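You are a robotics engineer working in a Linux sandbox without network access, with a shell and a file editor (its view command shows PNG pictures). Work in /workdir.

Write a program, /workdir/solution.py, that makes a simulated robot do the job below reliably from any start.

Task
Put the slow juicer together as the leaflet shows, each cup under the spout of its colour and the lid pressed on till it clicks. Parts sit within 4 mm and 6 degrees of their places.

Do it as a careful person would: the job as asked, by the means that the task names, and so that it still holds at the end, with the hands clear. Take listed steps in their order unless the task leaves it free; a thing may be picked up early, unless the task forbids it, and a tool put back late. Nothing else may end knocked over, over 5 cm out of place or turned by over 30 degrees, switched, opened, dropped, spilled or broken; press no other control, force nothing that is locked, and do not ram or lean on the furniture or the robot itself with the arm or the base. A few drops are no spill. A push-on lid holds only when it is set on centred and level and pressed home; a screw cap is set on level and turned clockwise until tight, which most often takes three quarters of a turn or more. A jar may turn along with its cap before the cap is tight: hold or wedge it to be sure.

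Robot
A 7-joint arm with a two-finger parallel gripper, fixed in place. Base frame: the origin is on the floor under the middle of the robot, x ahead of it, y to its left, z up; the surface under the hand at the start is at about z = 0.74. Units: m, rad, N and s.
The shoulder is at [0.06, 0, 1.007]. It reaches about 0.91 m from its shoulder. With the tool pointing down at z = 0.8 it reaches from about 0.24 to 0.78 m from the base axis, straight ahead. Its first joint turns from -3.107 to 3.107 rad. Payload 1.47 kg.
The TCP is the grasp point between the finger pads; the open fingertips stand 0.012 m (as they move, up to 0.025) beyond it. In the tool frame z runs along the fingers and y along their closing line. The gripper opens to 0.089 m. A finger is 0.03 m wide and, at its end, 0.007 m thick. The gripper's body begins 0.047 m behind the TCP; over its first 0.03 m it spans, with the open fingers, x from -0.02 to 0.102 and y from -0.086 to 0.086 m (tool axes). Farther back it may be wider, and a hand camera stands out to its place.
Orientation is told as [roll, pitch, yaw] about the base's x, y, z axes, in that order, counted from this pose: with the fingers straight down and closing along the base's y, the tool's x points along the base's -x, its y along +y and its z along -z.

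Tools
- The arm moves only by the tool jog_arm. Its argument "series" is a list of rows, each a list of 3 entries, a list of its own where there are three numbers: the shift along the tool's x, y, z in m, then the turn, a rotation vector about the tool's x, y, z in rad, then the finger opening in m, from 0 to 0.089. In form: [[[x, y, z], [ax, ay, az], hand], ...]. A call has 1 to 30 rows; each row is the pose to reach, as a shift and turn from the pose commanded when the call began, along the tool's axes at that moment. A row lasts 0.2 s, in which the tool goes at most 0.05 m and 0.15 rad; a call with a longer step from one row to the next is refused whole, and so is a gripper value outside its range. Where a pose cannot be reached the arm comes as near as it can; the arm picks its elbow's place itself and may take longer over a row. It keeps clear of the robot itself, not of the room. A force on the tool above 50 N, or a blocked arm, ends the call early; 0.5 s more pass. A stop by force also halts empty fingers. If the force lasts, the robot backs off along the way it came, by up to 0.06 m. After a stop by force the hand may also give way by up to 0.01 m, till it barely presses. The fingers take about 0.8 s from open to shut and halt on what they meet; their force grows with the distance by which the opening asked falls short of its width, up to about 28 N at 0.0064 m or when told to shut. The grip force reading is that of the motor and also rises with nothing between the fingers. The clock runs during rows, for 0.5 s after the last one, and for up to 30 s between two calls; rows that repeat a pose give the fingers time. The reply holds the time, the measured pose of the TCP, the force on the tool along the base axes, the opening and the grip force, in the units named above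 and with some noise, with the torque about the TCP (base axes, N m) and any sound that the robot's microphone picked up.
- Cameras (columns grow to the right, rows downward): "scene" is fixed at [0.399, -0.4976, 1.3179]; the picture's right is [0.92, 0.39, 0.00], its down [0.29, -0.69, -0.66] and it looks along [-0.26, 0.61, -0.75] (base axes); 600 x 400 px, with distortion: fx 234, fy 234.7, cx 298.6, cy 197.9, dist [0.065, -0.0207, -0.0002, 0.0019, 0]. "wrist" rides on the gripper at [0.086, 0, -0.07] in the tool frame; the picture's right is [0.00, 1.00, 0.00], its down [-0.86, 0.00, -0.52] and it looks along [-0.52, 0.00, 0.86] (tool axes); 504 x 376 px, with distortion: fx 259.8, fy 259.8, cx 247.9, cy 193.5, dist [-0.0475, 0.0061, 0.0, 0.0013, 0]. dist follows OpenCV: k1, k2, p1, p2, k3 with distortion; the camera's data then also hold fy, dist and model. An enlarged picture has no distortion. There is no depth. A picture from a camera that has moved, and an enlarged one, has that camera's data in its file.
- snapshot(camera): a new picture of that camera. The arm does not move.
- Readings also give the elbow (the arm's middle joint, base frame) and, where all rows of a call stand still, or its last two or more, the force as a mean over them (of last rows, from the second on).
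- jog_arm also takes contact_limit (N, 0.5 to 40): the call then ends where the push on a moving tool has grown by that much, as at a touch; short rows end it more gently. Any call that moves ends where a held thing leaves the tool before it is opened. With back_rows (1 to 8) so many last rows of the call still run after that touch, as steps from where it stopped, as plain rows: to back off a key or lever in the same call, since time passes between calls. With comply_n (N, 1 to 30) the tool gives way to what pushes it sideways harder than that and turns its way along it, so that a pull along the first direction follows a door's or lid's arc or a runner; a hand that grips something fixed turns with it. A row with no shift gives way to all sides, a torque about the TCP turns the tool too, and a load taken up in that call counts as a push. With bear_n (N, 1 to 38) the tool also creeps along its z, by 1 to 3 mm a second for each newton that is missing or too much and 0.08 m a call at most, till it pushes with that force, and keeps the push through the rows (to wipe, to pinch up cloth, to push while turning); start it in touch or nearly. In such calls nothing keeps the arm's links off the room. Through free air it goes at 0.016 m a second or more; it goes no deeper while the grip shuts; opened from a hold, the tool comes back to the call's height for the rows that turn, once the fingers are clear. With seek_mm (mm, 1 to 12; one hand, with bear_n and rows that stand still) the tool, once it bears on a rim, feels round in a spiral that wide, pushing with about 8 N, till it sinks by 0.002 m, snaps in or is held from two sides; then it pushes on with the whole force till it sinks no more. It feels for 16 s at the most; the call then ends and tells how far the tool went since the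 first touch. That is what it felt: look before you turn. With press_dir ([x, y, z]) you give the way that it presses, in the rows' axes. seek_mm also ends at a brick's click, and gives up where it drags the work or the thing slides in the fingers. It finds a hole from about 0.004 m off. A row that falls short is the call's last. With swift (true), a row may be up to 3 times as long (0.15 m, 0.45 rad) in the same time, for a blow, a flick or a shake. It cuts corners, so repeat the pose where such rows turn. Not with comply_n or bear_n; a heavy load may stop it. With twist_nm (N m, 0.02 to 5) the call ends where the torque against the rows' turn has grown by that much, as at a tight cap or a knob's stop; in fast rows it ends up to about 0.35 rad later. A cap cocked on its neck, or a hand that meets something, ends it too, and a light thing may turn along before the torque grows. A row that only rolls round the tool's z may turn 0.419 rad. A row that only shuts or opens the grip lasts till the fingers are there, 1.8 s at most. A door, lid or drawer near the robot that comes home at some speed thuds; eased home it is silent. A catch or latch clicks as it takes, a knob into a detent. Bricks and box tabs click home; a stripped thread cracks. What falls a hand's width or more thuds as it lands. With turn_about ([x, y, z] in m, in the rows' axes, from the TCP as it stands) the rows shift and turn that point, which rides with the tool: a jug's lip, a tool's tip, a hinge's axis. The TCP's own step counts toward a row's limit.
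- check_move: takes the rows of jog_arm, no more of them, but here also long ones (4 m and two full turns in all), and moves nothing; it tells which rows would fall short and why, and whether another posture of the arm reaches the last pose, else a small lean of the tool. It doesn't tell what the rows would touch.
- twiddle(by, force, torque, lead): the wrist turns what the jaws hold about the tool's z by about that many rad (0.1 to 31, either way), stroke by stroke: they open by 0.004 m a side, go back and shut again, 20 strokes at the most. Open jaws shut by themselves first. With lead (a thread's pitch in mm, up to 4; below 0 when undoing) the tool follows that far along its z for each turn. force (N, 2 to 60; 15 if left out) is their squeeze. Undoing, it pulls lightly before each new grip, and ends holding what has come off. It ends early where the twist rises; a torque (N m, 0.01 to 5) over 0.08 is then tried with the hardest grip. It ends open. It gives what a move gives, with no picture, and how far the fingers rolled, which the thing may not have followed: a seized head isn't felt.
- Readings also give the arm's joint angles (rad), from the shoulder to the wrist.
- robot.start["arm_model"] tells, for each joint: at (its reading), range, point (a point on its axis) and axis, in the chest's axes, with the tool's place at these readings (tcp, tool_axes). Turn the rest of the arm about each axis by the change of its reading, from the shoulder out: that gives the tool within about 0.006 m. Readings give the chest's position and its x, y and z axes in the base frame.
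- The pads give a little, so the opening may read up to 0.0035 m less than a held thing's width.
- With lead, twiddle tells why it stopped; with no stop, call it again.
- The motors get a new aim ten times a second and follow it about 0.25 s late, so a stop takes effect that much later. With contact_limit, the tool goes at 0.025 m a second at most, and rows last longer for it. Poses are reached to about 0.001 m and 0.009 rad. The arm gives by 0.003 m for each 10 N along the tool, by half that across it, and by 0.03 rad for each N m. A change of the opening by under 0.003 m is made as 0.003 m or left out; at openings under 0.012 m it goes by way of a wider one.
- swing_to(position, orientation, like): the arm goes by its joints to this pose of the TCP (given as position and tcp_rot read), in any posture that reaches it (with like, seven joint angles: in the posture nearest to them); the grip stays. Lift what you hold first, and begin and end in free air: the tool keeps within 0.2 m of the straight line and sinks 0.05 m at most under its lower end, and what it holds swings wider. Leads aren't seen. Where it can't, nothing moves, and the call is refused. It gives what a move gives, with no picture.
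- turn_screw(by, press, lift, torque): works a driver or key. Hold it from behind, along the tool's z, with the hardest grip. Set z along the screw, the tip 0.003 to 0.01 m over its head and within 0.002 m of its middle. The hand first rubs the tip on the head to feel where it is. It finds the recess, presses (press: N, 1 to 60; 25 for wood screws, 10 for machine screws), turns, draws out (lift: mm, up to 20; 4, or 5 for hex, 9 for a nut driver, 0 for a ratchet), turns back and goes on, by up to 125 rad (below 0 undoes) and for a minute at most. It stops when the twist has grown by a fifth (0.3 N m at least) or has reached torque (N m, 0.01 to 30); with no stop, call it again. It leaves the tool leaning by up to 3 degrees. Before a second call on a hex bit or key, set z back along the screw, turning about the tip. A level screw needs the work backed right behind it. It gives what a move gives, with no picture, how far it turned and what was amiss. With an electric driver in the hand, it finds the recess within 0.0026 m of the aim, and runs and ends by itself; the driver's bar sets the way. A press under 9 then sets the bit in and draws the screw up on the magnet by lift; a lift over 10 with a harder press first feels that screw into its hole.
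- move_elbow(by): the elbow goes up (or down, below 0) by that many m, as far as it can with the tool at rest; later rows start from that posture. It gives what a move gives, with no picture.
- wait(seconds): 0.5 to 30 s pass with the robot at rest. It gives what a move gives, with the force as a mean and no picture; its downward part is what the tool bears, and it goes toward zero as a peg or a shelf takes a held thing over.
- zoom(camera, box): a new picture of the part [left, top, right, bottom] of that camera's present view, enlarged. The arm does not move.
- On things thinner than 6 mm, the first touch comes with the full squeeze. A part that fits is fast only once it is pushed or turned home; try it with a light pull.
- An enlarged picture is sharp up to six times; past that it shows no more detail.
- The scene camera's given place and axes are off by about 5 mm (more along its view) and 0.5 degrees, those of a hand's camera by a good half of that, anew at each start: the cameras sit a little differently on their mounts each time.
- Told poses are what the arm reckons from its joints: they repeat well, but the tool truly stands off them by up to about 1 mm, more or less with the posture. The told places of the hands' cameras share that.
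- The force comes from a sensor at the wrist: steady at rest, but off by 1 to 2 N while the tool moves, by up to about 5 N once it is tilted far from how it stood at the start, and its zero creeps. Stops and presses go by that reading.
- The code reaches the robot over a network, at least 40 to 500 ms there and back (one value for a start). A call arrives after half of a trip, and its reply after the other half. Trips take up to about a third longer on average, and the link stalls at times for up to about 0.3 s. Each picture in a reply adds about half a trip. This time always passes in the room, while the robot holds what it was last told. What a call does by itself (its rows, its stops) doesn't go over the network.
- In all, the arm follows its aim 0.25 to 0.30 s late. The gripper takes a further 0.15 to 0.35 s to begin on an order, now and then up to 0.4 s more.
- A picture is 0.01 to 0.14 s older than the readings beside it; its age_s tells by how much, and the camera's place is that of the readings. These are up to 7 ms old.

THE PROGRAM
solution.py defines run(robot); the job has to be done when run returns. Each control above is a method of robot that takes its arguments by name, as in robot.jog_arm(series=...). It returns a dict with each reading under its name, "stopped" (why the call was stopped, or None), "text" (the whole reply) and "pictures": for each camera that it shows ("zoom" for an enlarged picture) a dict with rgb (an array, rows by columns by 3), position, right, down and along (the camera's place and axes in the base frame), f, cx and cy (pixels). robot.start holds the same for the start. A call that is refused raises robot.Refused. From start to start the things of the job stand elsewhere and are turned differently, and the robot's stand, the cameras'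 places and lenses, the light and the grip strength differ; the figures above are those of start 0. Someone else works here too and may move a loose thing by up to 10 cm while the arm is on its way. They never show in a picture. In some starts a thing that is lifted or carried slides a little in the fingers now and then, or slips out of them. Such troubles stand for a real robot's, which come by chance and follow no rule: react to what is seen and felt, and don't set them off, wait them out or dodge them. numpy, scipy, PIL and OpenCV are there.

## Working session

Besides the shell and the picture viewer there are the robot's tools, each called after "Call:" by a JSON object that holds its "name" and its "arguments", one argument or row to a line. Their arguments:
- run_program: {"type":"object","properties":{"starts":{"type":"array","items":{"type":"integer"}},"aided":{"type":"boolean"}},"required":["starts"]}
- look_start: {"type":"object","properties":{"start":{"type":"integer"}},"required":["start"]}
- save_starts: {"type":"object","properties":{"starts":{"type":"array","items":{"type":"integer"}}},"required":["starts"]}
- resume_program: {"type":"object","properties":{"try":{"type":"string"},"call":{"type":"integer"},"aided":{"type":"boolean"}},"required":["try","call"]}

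Start 0 reads:
time: 0.0
position: [0.4125, 0.2099, 1.0496]
tcp_rot: [0.0, 0.0, 0.0]
wrist_force: [0.0, 0.0, 0.0]
wrist_torque: [0.0, 0.0, 0.0]
finger_gap: 0.0887
grip_force: 0.1
joint angles: [0.944, -0.251, -0.36, 2.049, -0.091, 1.33, -2.525]
elbow: [0.06, -0.031, 1.303]
chest position: [-0.0001, 0.0, 1.0069]
chest axes: [[1.0, 0.0004, 0.0], [-0.0004, 1.0, 0.0], [0.0, 0.0, 1.0]]
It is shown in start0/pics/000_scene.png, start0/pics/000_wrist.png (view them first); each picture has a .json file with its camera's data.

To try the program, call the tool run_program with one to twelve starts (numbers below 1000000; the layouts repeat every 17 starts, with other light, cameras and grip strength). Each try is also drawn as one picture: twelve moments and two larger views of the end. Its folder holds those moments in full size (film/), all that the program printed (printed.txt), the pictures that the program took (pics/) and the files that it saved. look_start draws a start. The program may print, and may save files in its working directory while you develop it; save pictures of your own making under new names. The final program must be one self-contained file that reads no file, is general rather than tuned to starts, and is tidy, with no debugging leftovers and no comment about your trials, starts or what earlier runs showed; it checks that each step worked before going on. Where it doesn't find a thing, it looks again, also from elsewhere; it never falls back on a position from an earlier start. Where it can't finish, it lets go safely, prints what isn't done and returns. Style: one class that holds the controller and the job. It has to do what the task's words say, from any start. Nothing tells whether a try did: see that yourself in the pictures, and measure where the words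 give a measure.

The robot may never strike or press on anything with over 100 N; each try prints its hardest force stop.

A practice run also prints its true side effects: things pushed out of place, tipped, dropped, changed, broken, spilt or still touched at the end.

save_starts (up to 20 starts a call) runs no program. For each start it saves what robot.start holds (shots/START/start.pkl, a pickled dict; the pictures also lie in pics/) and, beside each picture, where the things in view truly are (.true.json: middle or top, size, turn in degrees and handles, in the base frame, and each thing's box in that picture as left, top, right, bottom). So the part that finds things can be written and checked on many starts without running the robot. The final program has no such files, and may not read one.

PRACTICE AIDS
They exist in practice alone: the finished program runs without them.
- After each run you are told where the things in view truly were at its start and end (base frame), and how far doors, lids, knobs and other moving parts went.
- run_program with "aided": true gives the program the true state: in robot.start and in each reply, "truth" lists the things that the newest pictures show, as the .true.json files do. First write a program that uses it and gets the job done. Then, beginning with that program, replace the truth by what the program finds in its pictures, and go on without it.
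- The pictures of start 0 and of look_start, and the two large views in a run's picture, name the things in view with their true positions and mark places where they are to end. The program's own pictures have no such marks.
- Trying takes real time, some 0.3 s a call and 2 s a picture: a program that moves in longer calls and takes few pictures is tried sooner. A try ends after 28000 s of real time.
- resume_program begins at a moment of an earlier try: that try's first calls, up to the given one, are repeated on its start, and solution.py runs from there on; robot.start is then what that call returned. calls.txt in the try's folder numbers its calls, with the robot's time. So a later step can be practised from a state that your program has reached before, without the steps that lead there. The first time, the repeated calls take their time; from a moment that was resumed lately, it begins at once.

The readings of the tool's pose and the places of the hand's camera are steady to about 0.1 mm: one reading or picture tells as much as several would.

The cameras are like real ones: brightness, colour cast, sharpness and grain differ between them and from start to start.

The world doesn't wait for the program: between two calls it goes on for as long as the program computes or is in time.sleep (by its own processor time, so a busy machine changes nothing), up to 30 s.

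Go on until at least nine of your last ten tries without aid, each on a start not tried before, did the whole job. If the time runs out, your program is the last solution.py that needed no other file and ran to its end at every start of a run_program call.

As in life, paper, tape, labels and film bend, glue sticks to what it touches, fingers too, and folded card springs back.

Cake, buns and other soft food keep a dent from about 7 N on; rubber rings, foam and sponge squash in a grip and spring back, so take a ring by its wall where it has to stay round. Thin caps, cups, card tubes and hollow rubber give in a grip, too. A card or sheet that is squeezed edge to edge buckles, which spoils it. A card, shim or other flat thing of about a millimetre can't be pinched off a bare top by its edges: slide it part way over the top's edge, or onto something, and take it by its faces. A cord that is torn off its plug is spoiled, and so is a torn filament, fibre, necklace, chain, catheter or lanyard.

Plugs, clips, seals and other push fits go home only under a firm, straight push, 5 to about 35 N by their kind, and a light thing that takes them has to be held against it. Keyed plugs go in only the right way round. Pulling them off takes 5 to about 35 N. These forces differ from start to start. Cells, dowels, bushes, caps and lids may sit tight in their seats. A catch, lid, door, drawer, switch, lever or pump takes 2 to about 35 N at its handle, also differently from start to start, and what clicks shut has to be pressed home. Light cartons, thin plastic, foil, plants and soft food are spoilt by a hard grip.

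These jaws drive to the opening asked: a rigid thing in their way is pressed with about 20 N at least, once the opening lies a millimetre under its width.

```bash
cd /workdir && ls -laR . | head -50 && cat start0/pics/*.json; nproc; free -g; python3 -c "import cv2, scipy, numpy; print(cv2.__version__, scipy.__version__, numpy.__version__)"; pip list 2>/dev/null
```

```text
.:
total 16
drwxr-xr-x  4 agent agent 4096 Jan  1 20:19 .
drwxr-xr-x 22 root  root  4096 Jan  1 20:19 ..
drwxr-xr-x  2 agent agent 4096 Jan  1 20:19 pics
drwxr-xr-x  3 agent agent 4096 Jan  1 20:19 start0

./pics:
total 8
drwxr-xr-x 2 agent agent 4096 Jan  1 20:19 .
drwxr-xr-x 4 agent agent 4096 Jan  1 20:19 ..

./start0:
total 12
drwxr-xr-x 3 agent agent 4096 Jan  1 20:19 .
drwxr-xr-x 4 agent agent 4096 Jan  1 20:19 ..
drwxr-xr-x 2 agent agent 4096 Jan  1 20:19 pics

./start0/pics:
total 632
drwxr-xr-x 2 agent agent   4096 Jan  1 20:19 .
drwxr-xr-x 3 agent agent   4096 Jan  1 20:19 ..
-rw-r--r-- 1 agent agent    274 Jan  1  1970 000_scene.json
-rw-r--r-- 1 agent agent 349221 Jan  1  1970 000_scene.png
-rw-r--r-- 1 agent agent    269 Jan  1  1970 000_wrist.json
-rw-r--r-- 1 agent agent 274703 Jan  1  1970 000_wrist.png
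{"position": [0.399, -0.4976, 1.3179], "right": [0.9195, 0.3931, 0.0], "down": [0.2937, -0.6869, -0.6648], "along": [-0.2614, 0.6113, -0.747], "f": 234.0, "cx": 298.6, "cy": 197.9, "fy": 234.7, "dist": [0.065, -0.0207, -0.0002, 0.0019, 0], "model": "radial", "age_s": 0.051}{"position": [0.326, 0.2105, 1.1194], "right": [-0.0001, 1.0, 0.0004], "down": [0.8555, -0.0001, 0.5177], "along": [0.5177, 0.0004, -0.8555], "f": 259.8, "cx": 247.9, "cy": 193.5, "fy": 259.8, "dist": [-0.0475, 0.0061, 0.0, 0.0013, 0], "model": "radial", "age_s": 0.05}2
               total        used        free      shared  buff/cache   available
Mem:               3           0           3           0           0           3
Swap:              0           0           0
4.12.0 1.16.1 2.3.5
```

View /workdir/start0/pics/000_scene.png

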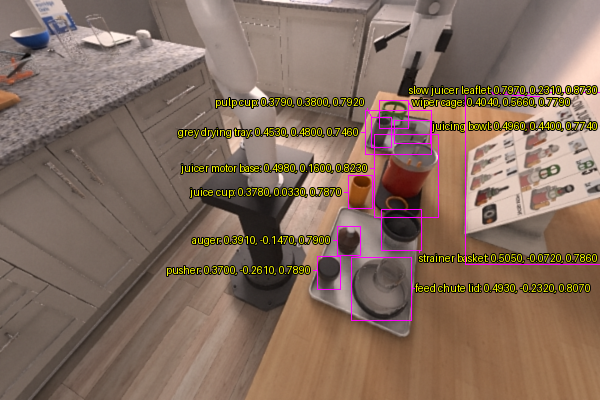

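View /workdir/start0/pics/000_wrist.png

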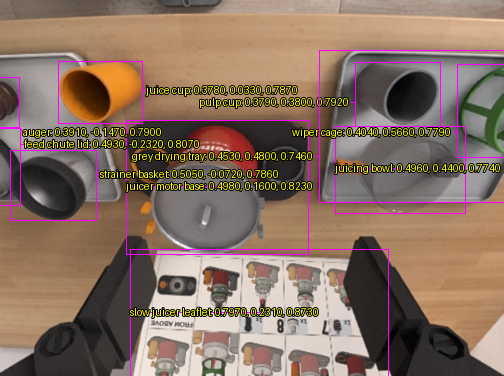

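Call:
{"name": "save_starts", "arguments": {
  "starts": [0,1,2,3,4,5,6,7,8,9,10,11,12,13,14,15,16]
}}

```text
shots/0: start.pkl, pics/000_scene.true.json, pics/000_wrist.true.json
shots/1: start.pkl, pics/000_scene.true.json, pics/000_wrist.true.json
shots/2: start.pkl, pics/000_scene.true.json, pics/000_wrist.true.json
shots/3: start.pkl, pics/000_scene.true.json, pics/000_wrist.true.json
shots/4: start.pkl, pics/000_scene.true.json, pics/000_wrist.true.json
shots/5: start.pkl, pics/000_scene.true.json, pics/000_wrist.true.json
shots/6: start.pkl, pics/000_scene.true.json, pics/000_wrist.true.json
shots/7: start.pkl, pics/000_scene.true.json, pics/000_wrist.true.json
shots/8: start.pkl, pics/000_scene.true.json, pics/000_wrist.true.json
shots/9: start.pkl, pics/000_scene.true.json, pics/000_wrist.true.json
shots/10: start.pkl, pics/000_scene.true.json, pics/000_wrist.true.json
shots/11: start.pkl, pics/000_scene.true.json, pics/000_wrist.true.json
shots/12: start.pkl, pics/000_scene.true.json, pics/000_wrist.true.json
shots/13: start.pkl, pics/000_scene.true.json, pics/000_wrist.true.json
shots/14: start.pkl, pics/000_scene.true.json, pics/000_wrist.true.json
shots/15: start.pkl, pics/000_scene.true.json, pics/000_wrist.true.json
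shots/16: start.pkl, pics/000_scene.true.json, pics/000_wrist.true.json
```

```bash
cd /workdir && ls -R shots/0; cat shots/0/pics/*.true.json; python3 -c "
import pickle
d=pickle.load(open('shots/0/start.pkl','rb'))
for k,v in d.items():
    if k=='pictures':
        for c,p in v.items(): print(c,{a:(b if a!='rgb' else b.shape) for a,b in p.items()})
    else: print(k,repr(v))
"
```

```text
shots/0:
pics
start.pkl

shots/0/pics:
000_scene.json
000_scene.png
000_scene.true.json
000_wrist.json
000_wrist.png
000_wrist.true.json
{"time_s": 0.0, "things": [{"name": "juicer motor base", "centre": [0.498, 0.16, 0.823], "size": [0.276, 0.136, 0.166], "yaw": -90.0, "tilt": 0, "foot_top_z": [0.74, 0.906], "box": [374, 134, 438, 217]}, {"name": "juice cup", "centre": [0.378, 0.033, 0.787], "size": [0.058, 0.058, 0.095], "yaw": 112.0, "tilt": 0, "foot_top_z": [0.74, 0.835], "box": [348, 175, 372, 208]}, {"name": "pulp cup", "centre": [0.379, 0.38, 0.792], "size": [0.058, 0.058, 0.095], "yaw": -90.0, "tilt": 0, "foot_top_z": [0.745, 0.84], "box": [371, 117, 391, 147]}, {"name": "juicing bowl", "centre": [0.496, 0.44, 0.774], "size": [0.192, 0.116, 0.058], "yaw": -90.0, "tilt": 0, "foot_top_z": [0.745, 0.803], "box": [394, 120, 430, 143]}, {"name": "wiper cage", "centre": [0.404, 0.566, 0.779], "size": [0.106, 0.106, 0.068], "yaw": -90.0, "tilt": 0, "foot_top_z": [0.745, 0.813], "box": [379, 100, 408, 128]}, {"name": "strainer basket", "centre": [0.505, -0.072, 0.786], "size": [0.094, 0.094, 0.082], "yaw": -90.0, "tilt": 0, "foot_top_z": [0.745, 0.827], "box": [381, 209, 421, 250]}, {"name": "auger", "centre": [0.391, -0.147, 0.79], "size": [0.062, 0.062, 0.091], "yaw": -90.0, "tilt": 0, "foot_top_z": [0.745, 0.836], "box": [337, 226, 360, 255]}, {"name": "pusher", "centre": [0.37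, -0.261, 0.789], "size": [0.052, 0.052, 0.088], "yaw": -24.0, "tilt": 0, "foot_top_z": [0.745, 0.833], "box": [317, 256, 340, 289]}, {"name": "feed chute lid", "centre": [0.493, -0.232, 0.807], "size": [0.125, 0.125, 0.125], "yaw": -90.0, "tilt": 0, "foot_top_z": [0.745, 0.87], "box": [351, 257, 411, 320]}, {"name": "grey drying tray", "centre": [0.453, 0.48, 0.746], "size": [0.3, 0.23, 0.013], "yaw": -90.0, "tilt": 0, "foot_top_z": [0.74, 0.753], "box": [365, 110, 431, 154]}, {"name": "slow juicer leaflet", "centre": [0.797, 0.231, 0.873], "size": [0.42, 0.193, 0.265], "yaw": -93.0, "tilt": 0, "foot_top_z": [0.74, 1.005], "box": [465, 92, 613, 264]}]}{"time_s": 0.0, "things": [{"name": "juicer motor base", "centre": [0.498, 0.16, 0.823], "size": [0.276, 0.136, 0.166], "yaw": -90.0, "tilt": 0, "foot_top_z": [0.74, 0.906], "box": [126, 120, 308, 254]}, {"name": "juice cup", "centre": [0.378, 0.033, 0.787], "size": [0.058, 0.058, 0.095], "yaw": 112.0, "tilt": 0, "foot_top_z": [0.74, 0.835], "box": [58, 61, 142, 123]}, {"name": "pulp cup", "centre": [0.379, 0.38, 0.792], "size": [0.058, 0.058, 0.095], "yaw": -90.0, "tilt": 0, "foot_top_z": [0.745, 0.84], "box": [355, 62, 440, 126]}, {"name": "juicing bowl", "centre": [0.496, 0.44, 0.774], "size": [0.192, 0.116, 0.058], "yaw": -90.0, "tilt": 0, "foot_top_z": [0.745, 0.803], "box": [335, 126, 465, 213]}, {"name": "wiper cage", "centre": [0.404, 0.566, 0.779], "size": [0.106, 0.106, 0.068], "yaw": -90.0, "tilt": 0, "foot_top_z": [0.745, 0.813], "box": [457, 64, 515, 157]}, {"name": "strainer basket", "centre": [0.505, -0.072, 0.786], "size": [0.094, 0.094, 0.082], "yaw": -90.0, "tilt": 0, "foot_top_z": [0.745, 0.827], "box": [10, 150, 96, 220]}, {"name": "auger", "centre": [0.391, -0.147, 0.79], "size": [0.062, 0.062, 0.091],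 "yaw": -90.0, "tilt": 0, "foot_top_z": [0.745, 0.836], "box": [-16, 77, 19, 127]}, {"name": "pusher", "centre": [0.37, -0.261, 0.789], "size": [0.052, 0.052, 0.088], "yaw": -24.0, "tilt": 0, "foot_top_z": [0.745, 0.833]}, {"name": "feed chute lid", "centre": [0.493, -0.232, 0.807], "size": [0.125, 0.125, 0.125], "yaw": -90.0, "tilt": 0, "foot_top_z": [0.745, 0.87], "box": [-17, 128, 20, 205]}, {"name": "grey drying tray", "centre": [0.453, 0.48, 0.746], "size": [0.3, 0.23, 0.013], "yaw": -90.0, "tilt": 0, "foot_top_z": [0.74, 0.753], "box": [319, 50, 515, 202]}, {"name": "slow juicer leaflet", "centre": [0.797, 0.231, 0.873], "size": [0.42, 0.193, 0.265], "yaw": -93.0, "tilt": 0, "foot_top_z": [0.74, 1.005], "box": [130, 249, 388, 379]}]}stopped None
text 'time: 0.0\nposition: [0.4125, 0.2099, 1.0496]\ntcp_rot: [0.0, 0.0, 0.0]\nwrist_force: [0.0, 0.0, 0.0]\nwrist_torque: [0.0, 0.0, 0.0]\nfinger_gap: 0.0887\ngrip_force: 0.1\njoint angles: [0.944, -0.251, -0.36, 2.049, -0.091, 1.33, -2.525]\nelbow: [0.06, -0.031, 1.303]\nchest position: [-0.0001, 0.0, 1.0069]\nchest axes: [[1.0, 0.0004, 0.0], [-0.0004, 1.0, 0.0], [0.0, 0.0, 1.0]]'
time 0.0
position [0.4125, 0.2099, 1.0496]
tcp_rot [0.0, 0.0, 0.0]
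wrist_force [0.0, 0.0, 0.0]
wrist_torque [0.0, 0.0, 0.0]
finger_gap 0.0887
grip_force 0.1
joint angles [0.944, -0.251, -0.36, 2.049, -0.091, 1.33, -2.525]
elbow [0.06, -0.031, 1.303]
chest position [-0.0001, 0.0, 1.0069]
chest axes [[1.0, 0.0004, 0.0], [-0.0004, 1.0, 0.0], [0.0, 0.0, 1.0]]
scene {'position': array([ 0.399 , -0.4976,  1.3179]), 'right': array([0.9195, 0.3931, 0.    ]), 'down': array([ 0.2937, -0.6869, -0.6648]), 'along': array([-0.2614,  0.6113, -0.747 ]), 'f': 234.0, 'cx': 298.6, 'cy': 197.9, 'fy': 234.7, 'dist': array([ 0.065 , -0.0207, -0.0002,  0.0019,  0.    ]), 'model': 'radial', 'age_s': 0.051, 'rgb': (400, 600, 3)}
wrist {'position': array([0.326 , 0.2105, 1.1194]), 'right': array([-1.e-04,  1.e+00,  4.e-04]), 'down': array([ 8.555e-01, -1.000e-04,  5.177e-01]), 'along': array([ 5.177e-01,  4.000e-04, -8.555e-01]), 'f': 259.8, 'cx': 247.9, 'cy': 193.5, 'fy': 259.8, 'dist': array([-0.0475,  0.0061,  0.    ,  0.0013,  0.    ]), 'model': 'radial', 'age_s': 0.05, 'rgb': (376, 504, 3)}
arm_model {'at': [0.9444, -0.25168, -0.36024, 2.04849, -0.09041, 1.33029, -2.52497], 'range': [[-3.05433, 3.05433], [-2.02458, 2.05949], [-3.05433, 3.05433], [-0.05236, 3.15905], [-3.05433, 3.05433], [-1.65806, 3.10669], [-3.05433, 3.05433]], 'point': [[0.06, 0.0, 0.0], [0.06, 0.0, 0.0], [0.0172, -0.0591, 0.2838], [0.0601, -0.0314, 0.296], [0.3506, 0.1658, 0.2894], [0.3506, 0.1658, 0.2894], [0.4126, 0.2097, 0.1924]], 'axis': [[0.0, 0.0, 1.0], [-0.8102, 0.5862, 0.0], [-0.146, -0.2017, 0.9685], [-0.558, 0.8252, 0.0878], [0.7925, 0.5613, -0.2383], [-0.578, 0.8161, 0.0], [0.0, 0.0, -1.0]], 'slides': [False, False, False, False, False, False, False], 'tcp': [0.4126, 0.2097, 0.0426], 'tool_axes': [[-1.0, 0.0003, 0.0], [0.0003, 1.0, 0.0], [0.0, 0.0, -1.0]]}
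```

```bash
cd /workdir && mkdir -p dev && cat > dev/mont.py <<'E'
import pickle, numpy as np, cv2, json
for cam in ['scene','wrist']:
    ims=[]
    for s in range(17):
        d=pickle.load(open(f'shots/{s}/start.pkl','rb'))
        im=d['pictures'][cam]['rgb'][:,:,::-1].copy()
        cv2.putText(im,str(s),(5,25),0,0.8,(0,255,255),2)
        ims.append(im)
    ims.append(np.zeros_like(ims[0]))
    for k in range(2):
        sub=ims[9*k:9*k+9]
        cv2.imwrite(f'dev/m_{cam}{k}.png',np.vstack([np.hstack(sub[i*3:i*3+3]) for i in range(3)]))
for s in range(17):
    d=pickle.load(open(f'shots/{s}/start.pkl','rb'))
    th={}
    for cam in ['scene','wrist']:
        for t in json.load(open(f'shots/{s}/pics/000_{cam}.true.json'))['things']:
            th[t['name']]=t
    print(s,d['position'],d['tcp_rot'],d['pictures']['scene']['position'], d['chest position'])
    for n,t in th.items(): print('    ',n,t['centre'],t['size'],t['yaw'],t['tilt'],t['foot_top_z'][0])
E
python3 dev/mont.py > dev/truths.txt; head -100 dev/truths.txt
```

```text
0 [0.4125, 0.2099, 1.0496] [0.0, 0.0, 0.0] [ 0.399  -0.4976  1.3179] [-0.0001, 0.0, 1.0069]
     juicer motor base [0.498, 0.16, 0.823] [0.276, 0.136, 0.166] -90.0 0 0.74
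     juice cup [0.378, 0.033, 0.787] [0.058, 0.058, 0.095] 112.0 0 0.74
     pulp cup [0.379, 0.38, 0.792] [0.058, 0.058, 0.095] -90.0 0 0.745
     juicing bowl [0.496, 0.44, 0.774] [0.192, 0.116, 0.058] -90.0 0 0.745
     wiper cage [0.404, 0.566, 0.779] [0.106, 0.106, 0.068] -90.0 0 0.745
     strainer basket [0.505, -0.072, 0.786] [0.094, 0.094, 0.082] -90.0 0 0.745
     auger [0.391, -0.147, 0.79] [0.062, 0.062, 0.091] -90.0 0 0.745
     pusher [0.37, -0.261, 0.789] [0.052, 0.052, 0.088] -24.0 0 0.745
     feed chute lid [0.493, -0.232, 0.807] [0.125, 0.125, 0.125] -90.0 0 0.745
     grey drying tray [0.453, 0.48, 0.746] [0.3, 0.23, 0.013] -90.0 0 0.74
     slow juicer leaflet [0.797, 0.231, 0.873] [0.42, 0.193, 0.265] -93.0 0 0.74
1 [0.3903, 0.097, 1.1] [-0.003, 0.0, 0.0] [0.0518 0.6498 1.3182] [0.0, 0.0001, 1.007]
     juicer motor base [0.345, 0.43, 0.823] [0.276, 0.136, 0.166] -45.0 0 0.74
     juice cup [0.318, 0.237, 0.787] [0.058, 0.058, 0.095] -21.0 0 0.74
     pulp cup [0.157, 0.417, 0.787] [0.058, 0.058, 0.095] 36.0 0 0.74
     juicing bowl [0.146, 0.626, 0.774] [0.192, 0.116, 0.058] -45.0 0 0.745
     wiper cage [-0.008, 0.651, 0.779] [0.106, 0.106, 0.068] -45.0 0 0.745
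     strainer basket [0.536, 0.274, 0.786] [0.094, 0.094, 0.082] -64.0 0 0.745
     auger [0.501, 0.125, 0.79] [0.062, 0.062, 0.091] -39.0 0 0.745
     pusher [0.559, 0.05, 0.789] [0.052, 0.052, 0.088] -97.0 0 0.745
     feed chute lid [0.632, 0.15, 0.807] [0.125, 0.125, 0.125] -39.0 0 0.745
     white drying tray [0.551, 0.164, 0.746] [0.3, 0.23, 0.013] -39.0 0 0.74
2 [0.4238, 0.0363, 1.0818] [0.0, 0.0, -0.002] [0.052  0.6491 1.4785] [0.0001, 0.0, 1.0069]
     juicer motor base [0.391, 0.391, 0.823] [0.276, 0.136, 0.166] -50.0 0 0.74
     juice cup [0.367, 0.214, 0.787] [0.058, 0.058, 0.095] 92.0 0 0.74
     pulp cup [0.126, 0.469, 0.792] [0.058, 0.058, 0.095] 52.0 0 0.745
     juicing bowl [0.181, 0.591, 0.774] [0.192, 0.116, 0.058] -45.0 0 0.745
     wiper cage [0.027, 0.615, 0.779] [0.106, 0.106, 0.068] -45.0 0 0.745
     strainer basket [0.559, 0.22, 0.786] [0.094, 0.094, 0.082] -42.0 0 0.745
     auger [0.538, 0.085, 0.79] [0.062, 0.062, 0.091] -42.0 0 0.745
     pusher [0.603, 0.005, 0.789] [0.052, 0.052, 0.088] -42.0 0 0.745
     feed chute lid [0.67, 0.104, 0.807] [0.125, 0.125, 0.125] -42.0 0 0.745
     white drying tray [0.589, 0.122, 0.746] [0.3, 0.23, 0.013] -42.0 0 0.74
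3 [0.3721, 0.1222, 1.1015] [0.002, 0.0, 0.002] [0.0518 0.6492 1.4784] [-0.0, -0.0001, 1.0071]
     juicer motor base [0.389, 0.385, 0.823] [0.276, 0.136, 0.166] -170.0 0 0.74
     juice cup [0.449, 0.163, 0.792] [0.058, 0.058, 0.095] -45.0 0 0.745
     pulp cup [0.141, 0.484, 0.792] [0.058, 0.058, 0.095] -134.0 0 0.745
     juicing bowl [0.181, 0.591, 0.774] [0.192, 0.116, 0.058] -45.0 0 0.745
     wiper cage [0.027, 0.615, 0.779] [0.106, 0.106, 0.068] -45.0 0 0.745
     strainer basket [0.549, 0.235, 0.786] [0.094, 0.094, 0.082] -45.0 0 0.745
     auger [0.522, 0.102, 0.79] [0.062, 0.062, 0.091] -45.0 0 0.745
     pusher [0.6, -0.002, 0.789] [0.052, 0.052, 0.088] -66.0 0 0.745
     feed chute lid [0.654, 0.114, 0.807] [0.125, 0.125, 0.125] -45.0 0 0.745
     white drying tray [0.575, 0.136, 0.746] [0.3, 0.23, 0.013] -45.0 0 0.74
4 [0.258, 0.3649, 1.104] [0.0, 0.0, 0.0] [0.3996 0.6483 1.3182] [0.0, -0.0, 1.007]
     juicer motor base [0.438, 0.391, 0.823] [0.276, 0.136, 0.166] -50.0 0 0.74
     juice cup [0.528, 0.175, 0.792] [0.058, 0.058, 0.095] -48.0 0 0.745
     pulp cup [0.185, 0.488, 0.792] [0.058, 0.058, 0.095] 32.0 0 0.745
     juicing bowl [0.252, 0.591, 0.774] [0.192, 0.116, 0.058] -45.0 0 0.745
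     wiper cage [0.098, 0.615, 0.779] [0.106, 0.106, 0.068] -45.0 0 0.745
     strainer basket [0.632, 0.242, 0.786] [0.094, 0.094, 0.082] -48.0 0 0.745
     auger [0.598, 0.11, 0.79] [0.062, 0.062, 0.091] -48.0 0 0.745
     pusher [0.436, 0.211, 0.784] [0.052, 0.052, 0.088] -139.0 0 0.74
     feed chute lid [0.73, 0.115, 0.807] [0.125, 0.125, 0.125] -48.0 0 0.745
     grey drying tray [0.193, 0.589, 0.746] [0.3, 0.23, 0.013] -45.0 0 0.74
5 [0.4445, 0.1291, 1.0347] [0.0, -0.002, 0.002] [0.2206 0.6478 1.3187] [0.0, 0.0001, 1.0069]
     juicer motor base [0.598, 0.174, 0.823] [0.276, 0.136, 0.166] -92.0 0 0.74
     juice cup [0.492, -0.033, 0.792] [0.058, 0.058, 0.095] -93.0 0 0.745
     pulp cup [0.467, 0.278, 0.787] [0.058, 0.058, 0.095] 136.0 0 0.74
     juicing bowl [0.596, 0.44, 0.774] [0.192, 0.116, 0.058] -90.0 0 0.745
     wiper cage [0.504, 0.566, 0.779] [0.106, 0.106, 0.068] -90.0 0 0.745
     strainer basket [0.613, -0.059, 0.786] [0.094, 0.094, 0.082] -93.0 0 0.745
     auger [0.496, -0.128, 0.79] [0.062, 0.062, 0.091] -93.0 0 0.745
     pusher [0.461, -0.255, 0.789] [0.052, 0.052, 0.088] -114.0 0 0.745
     feed chute lid [0.594, -0.218, 0.807] [0.125, 0.125, 0.125] -93.0 0 0.745
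     white drying tray [0.557, -0.144, 0.746] [0.3, 0.23, 0.013] -93.0 0 0.74
6 [0.4189, 0.331, 1.068] [-0.002, -0.002, -0.001] [0.3995 0.6486 1.3181] [-0.0002, 0.0, 1.0069]
     juicer motor base [0.51, 0.383, 0.823] [0.276, 0.136, 0.166] -122.0 0 0.74
     juice cup [0.567, 0.215, 0.792] [0.058, 0.058, 0.095] -47.0 0 0.745
     pulp cup [0.301, 0.416, 0.787] [0.058, 0.058, 0.095] 23.0 0 0.74
     juicing bowl [0.287, 0.626, 0.774] [0.192, 0.116, 0.058] -45.0 0 0.745
     wiper cage [0.133, 0.651, 0.779] [0.106, 0.106, 0.068] -45.0 0 0.745
     strainer basket [0.685, 0.293, 0.786] [0.094, 0.094, 0.082] 16.0 0 0.745
     auger [0.637, 0.15, 0.79] [0.062, 0.062, 0.091] -47.0 0 0.745
     pusher [0.717, 0.041, 0.789] [0.052, 0.052, 0.088] 39.0 0 0.745
     feed chute lid [0.769, 0.157, 0.807] [0.125, 0.125, 0.125] -47.0 0 0.745
     white drying tray [0.691, 0.183, 0.746] [0.3, 0.23, 0.013] -47.0 0 0.74
7 [0.1777, 0.4213, 1.1256] [0.0, 0.0, 0.0] [0.3994 0.4991 1.4774] [0.0001, 0.0001, 1.0069]
     juicer motor base [0.356, 0.303, 0.823] [0.276, 0.136, 0.166] 113.0 0 0.74
     juice cup [0.504, 0.132, 0.792] [0.058, 0.058, 0.095] -42.0 0 0.745
     pulp cup [0.176, 0.431, 0.792] [0.058, 0.058, 0.095] -45.0 0 0.745
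     juicing bowl [0.216, 0.556, 0.774] [0.192, 0.116, 0.058] -45.0 0 0.745
     wiper cage [0.062, 0.58, 0.779] [0.106, 0.106, 0.068] -45.0 0 0.745
     strainer basket [0.6, 0.21, 0.786] [0.094, 0.094, 0.082] -42.0 0 0.745
     auger [0.58, 0.075, 0.79] [0.062, 0.062, 0.091] -42.0 0 0.745
     pusher [0.655, -0.023, 0.789] [0.052, 0.052, 0.088] 3.0 0 0.745
     feed chute lid [0.711, 0.095, 0.807] [0.125, 0.125, 0.125] -42.0 0 0.745
     grey drying tray [0.158, 0.554, 0.746] [0.3, 0.23, 0.013] -45.0 0 0.74
8 [0.3648, 0.1423, 1.1043] [0.0, 0.0, 0.0] [0.4008 0.6481 1.4785] [-0.0, 0.0, 1.0069]
     juicer motor base [0.548, 0.16, 0.823] [0.276, 0.136, 0.166] -90.0 0 0.74
     juice cup [0.417, 0.031, 0.787] [0.058, 0.058, 0.095] 87.0 0 0.74
     pulp cup [0.405, 0.292, 0.787] [0.058, 0.058, 0.095] 50.0 0 0.74
     juicing bowl [0.546, 0.44, 0.774] [0.192, 0.116, 0.058] -90.0 0 0.745
     wiper cage [0.454, 0.566, 0.779] [0.106, 0.106, 0.068] -90.0 0 0.745
     strainer basket [0.553, -0.087, 0.786] [0.094, 0.094, 0.082] -173.0 0 0.745
     auger [0.455, -0.163, 0.79] [0.062, 0.062, 0.091] -91.0 0 0.745
     pusher [0.438, -0.263, 0.789] [0.052, 0.052, 0.088] -91.0 0 0.745
     feed chute lid [0.556, -0.248, 0.807] [0.125, 0.125, 0.125] -91.0 0 0.745
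9 [0.3589, 0.2924, 1.1114] [0.002, -0.002, 0.0] [0.0517 0.6494 1.3178] [-0.0, -0.0001, 1.007]
```

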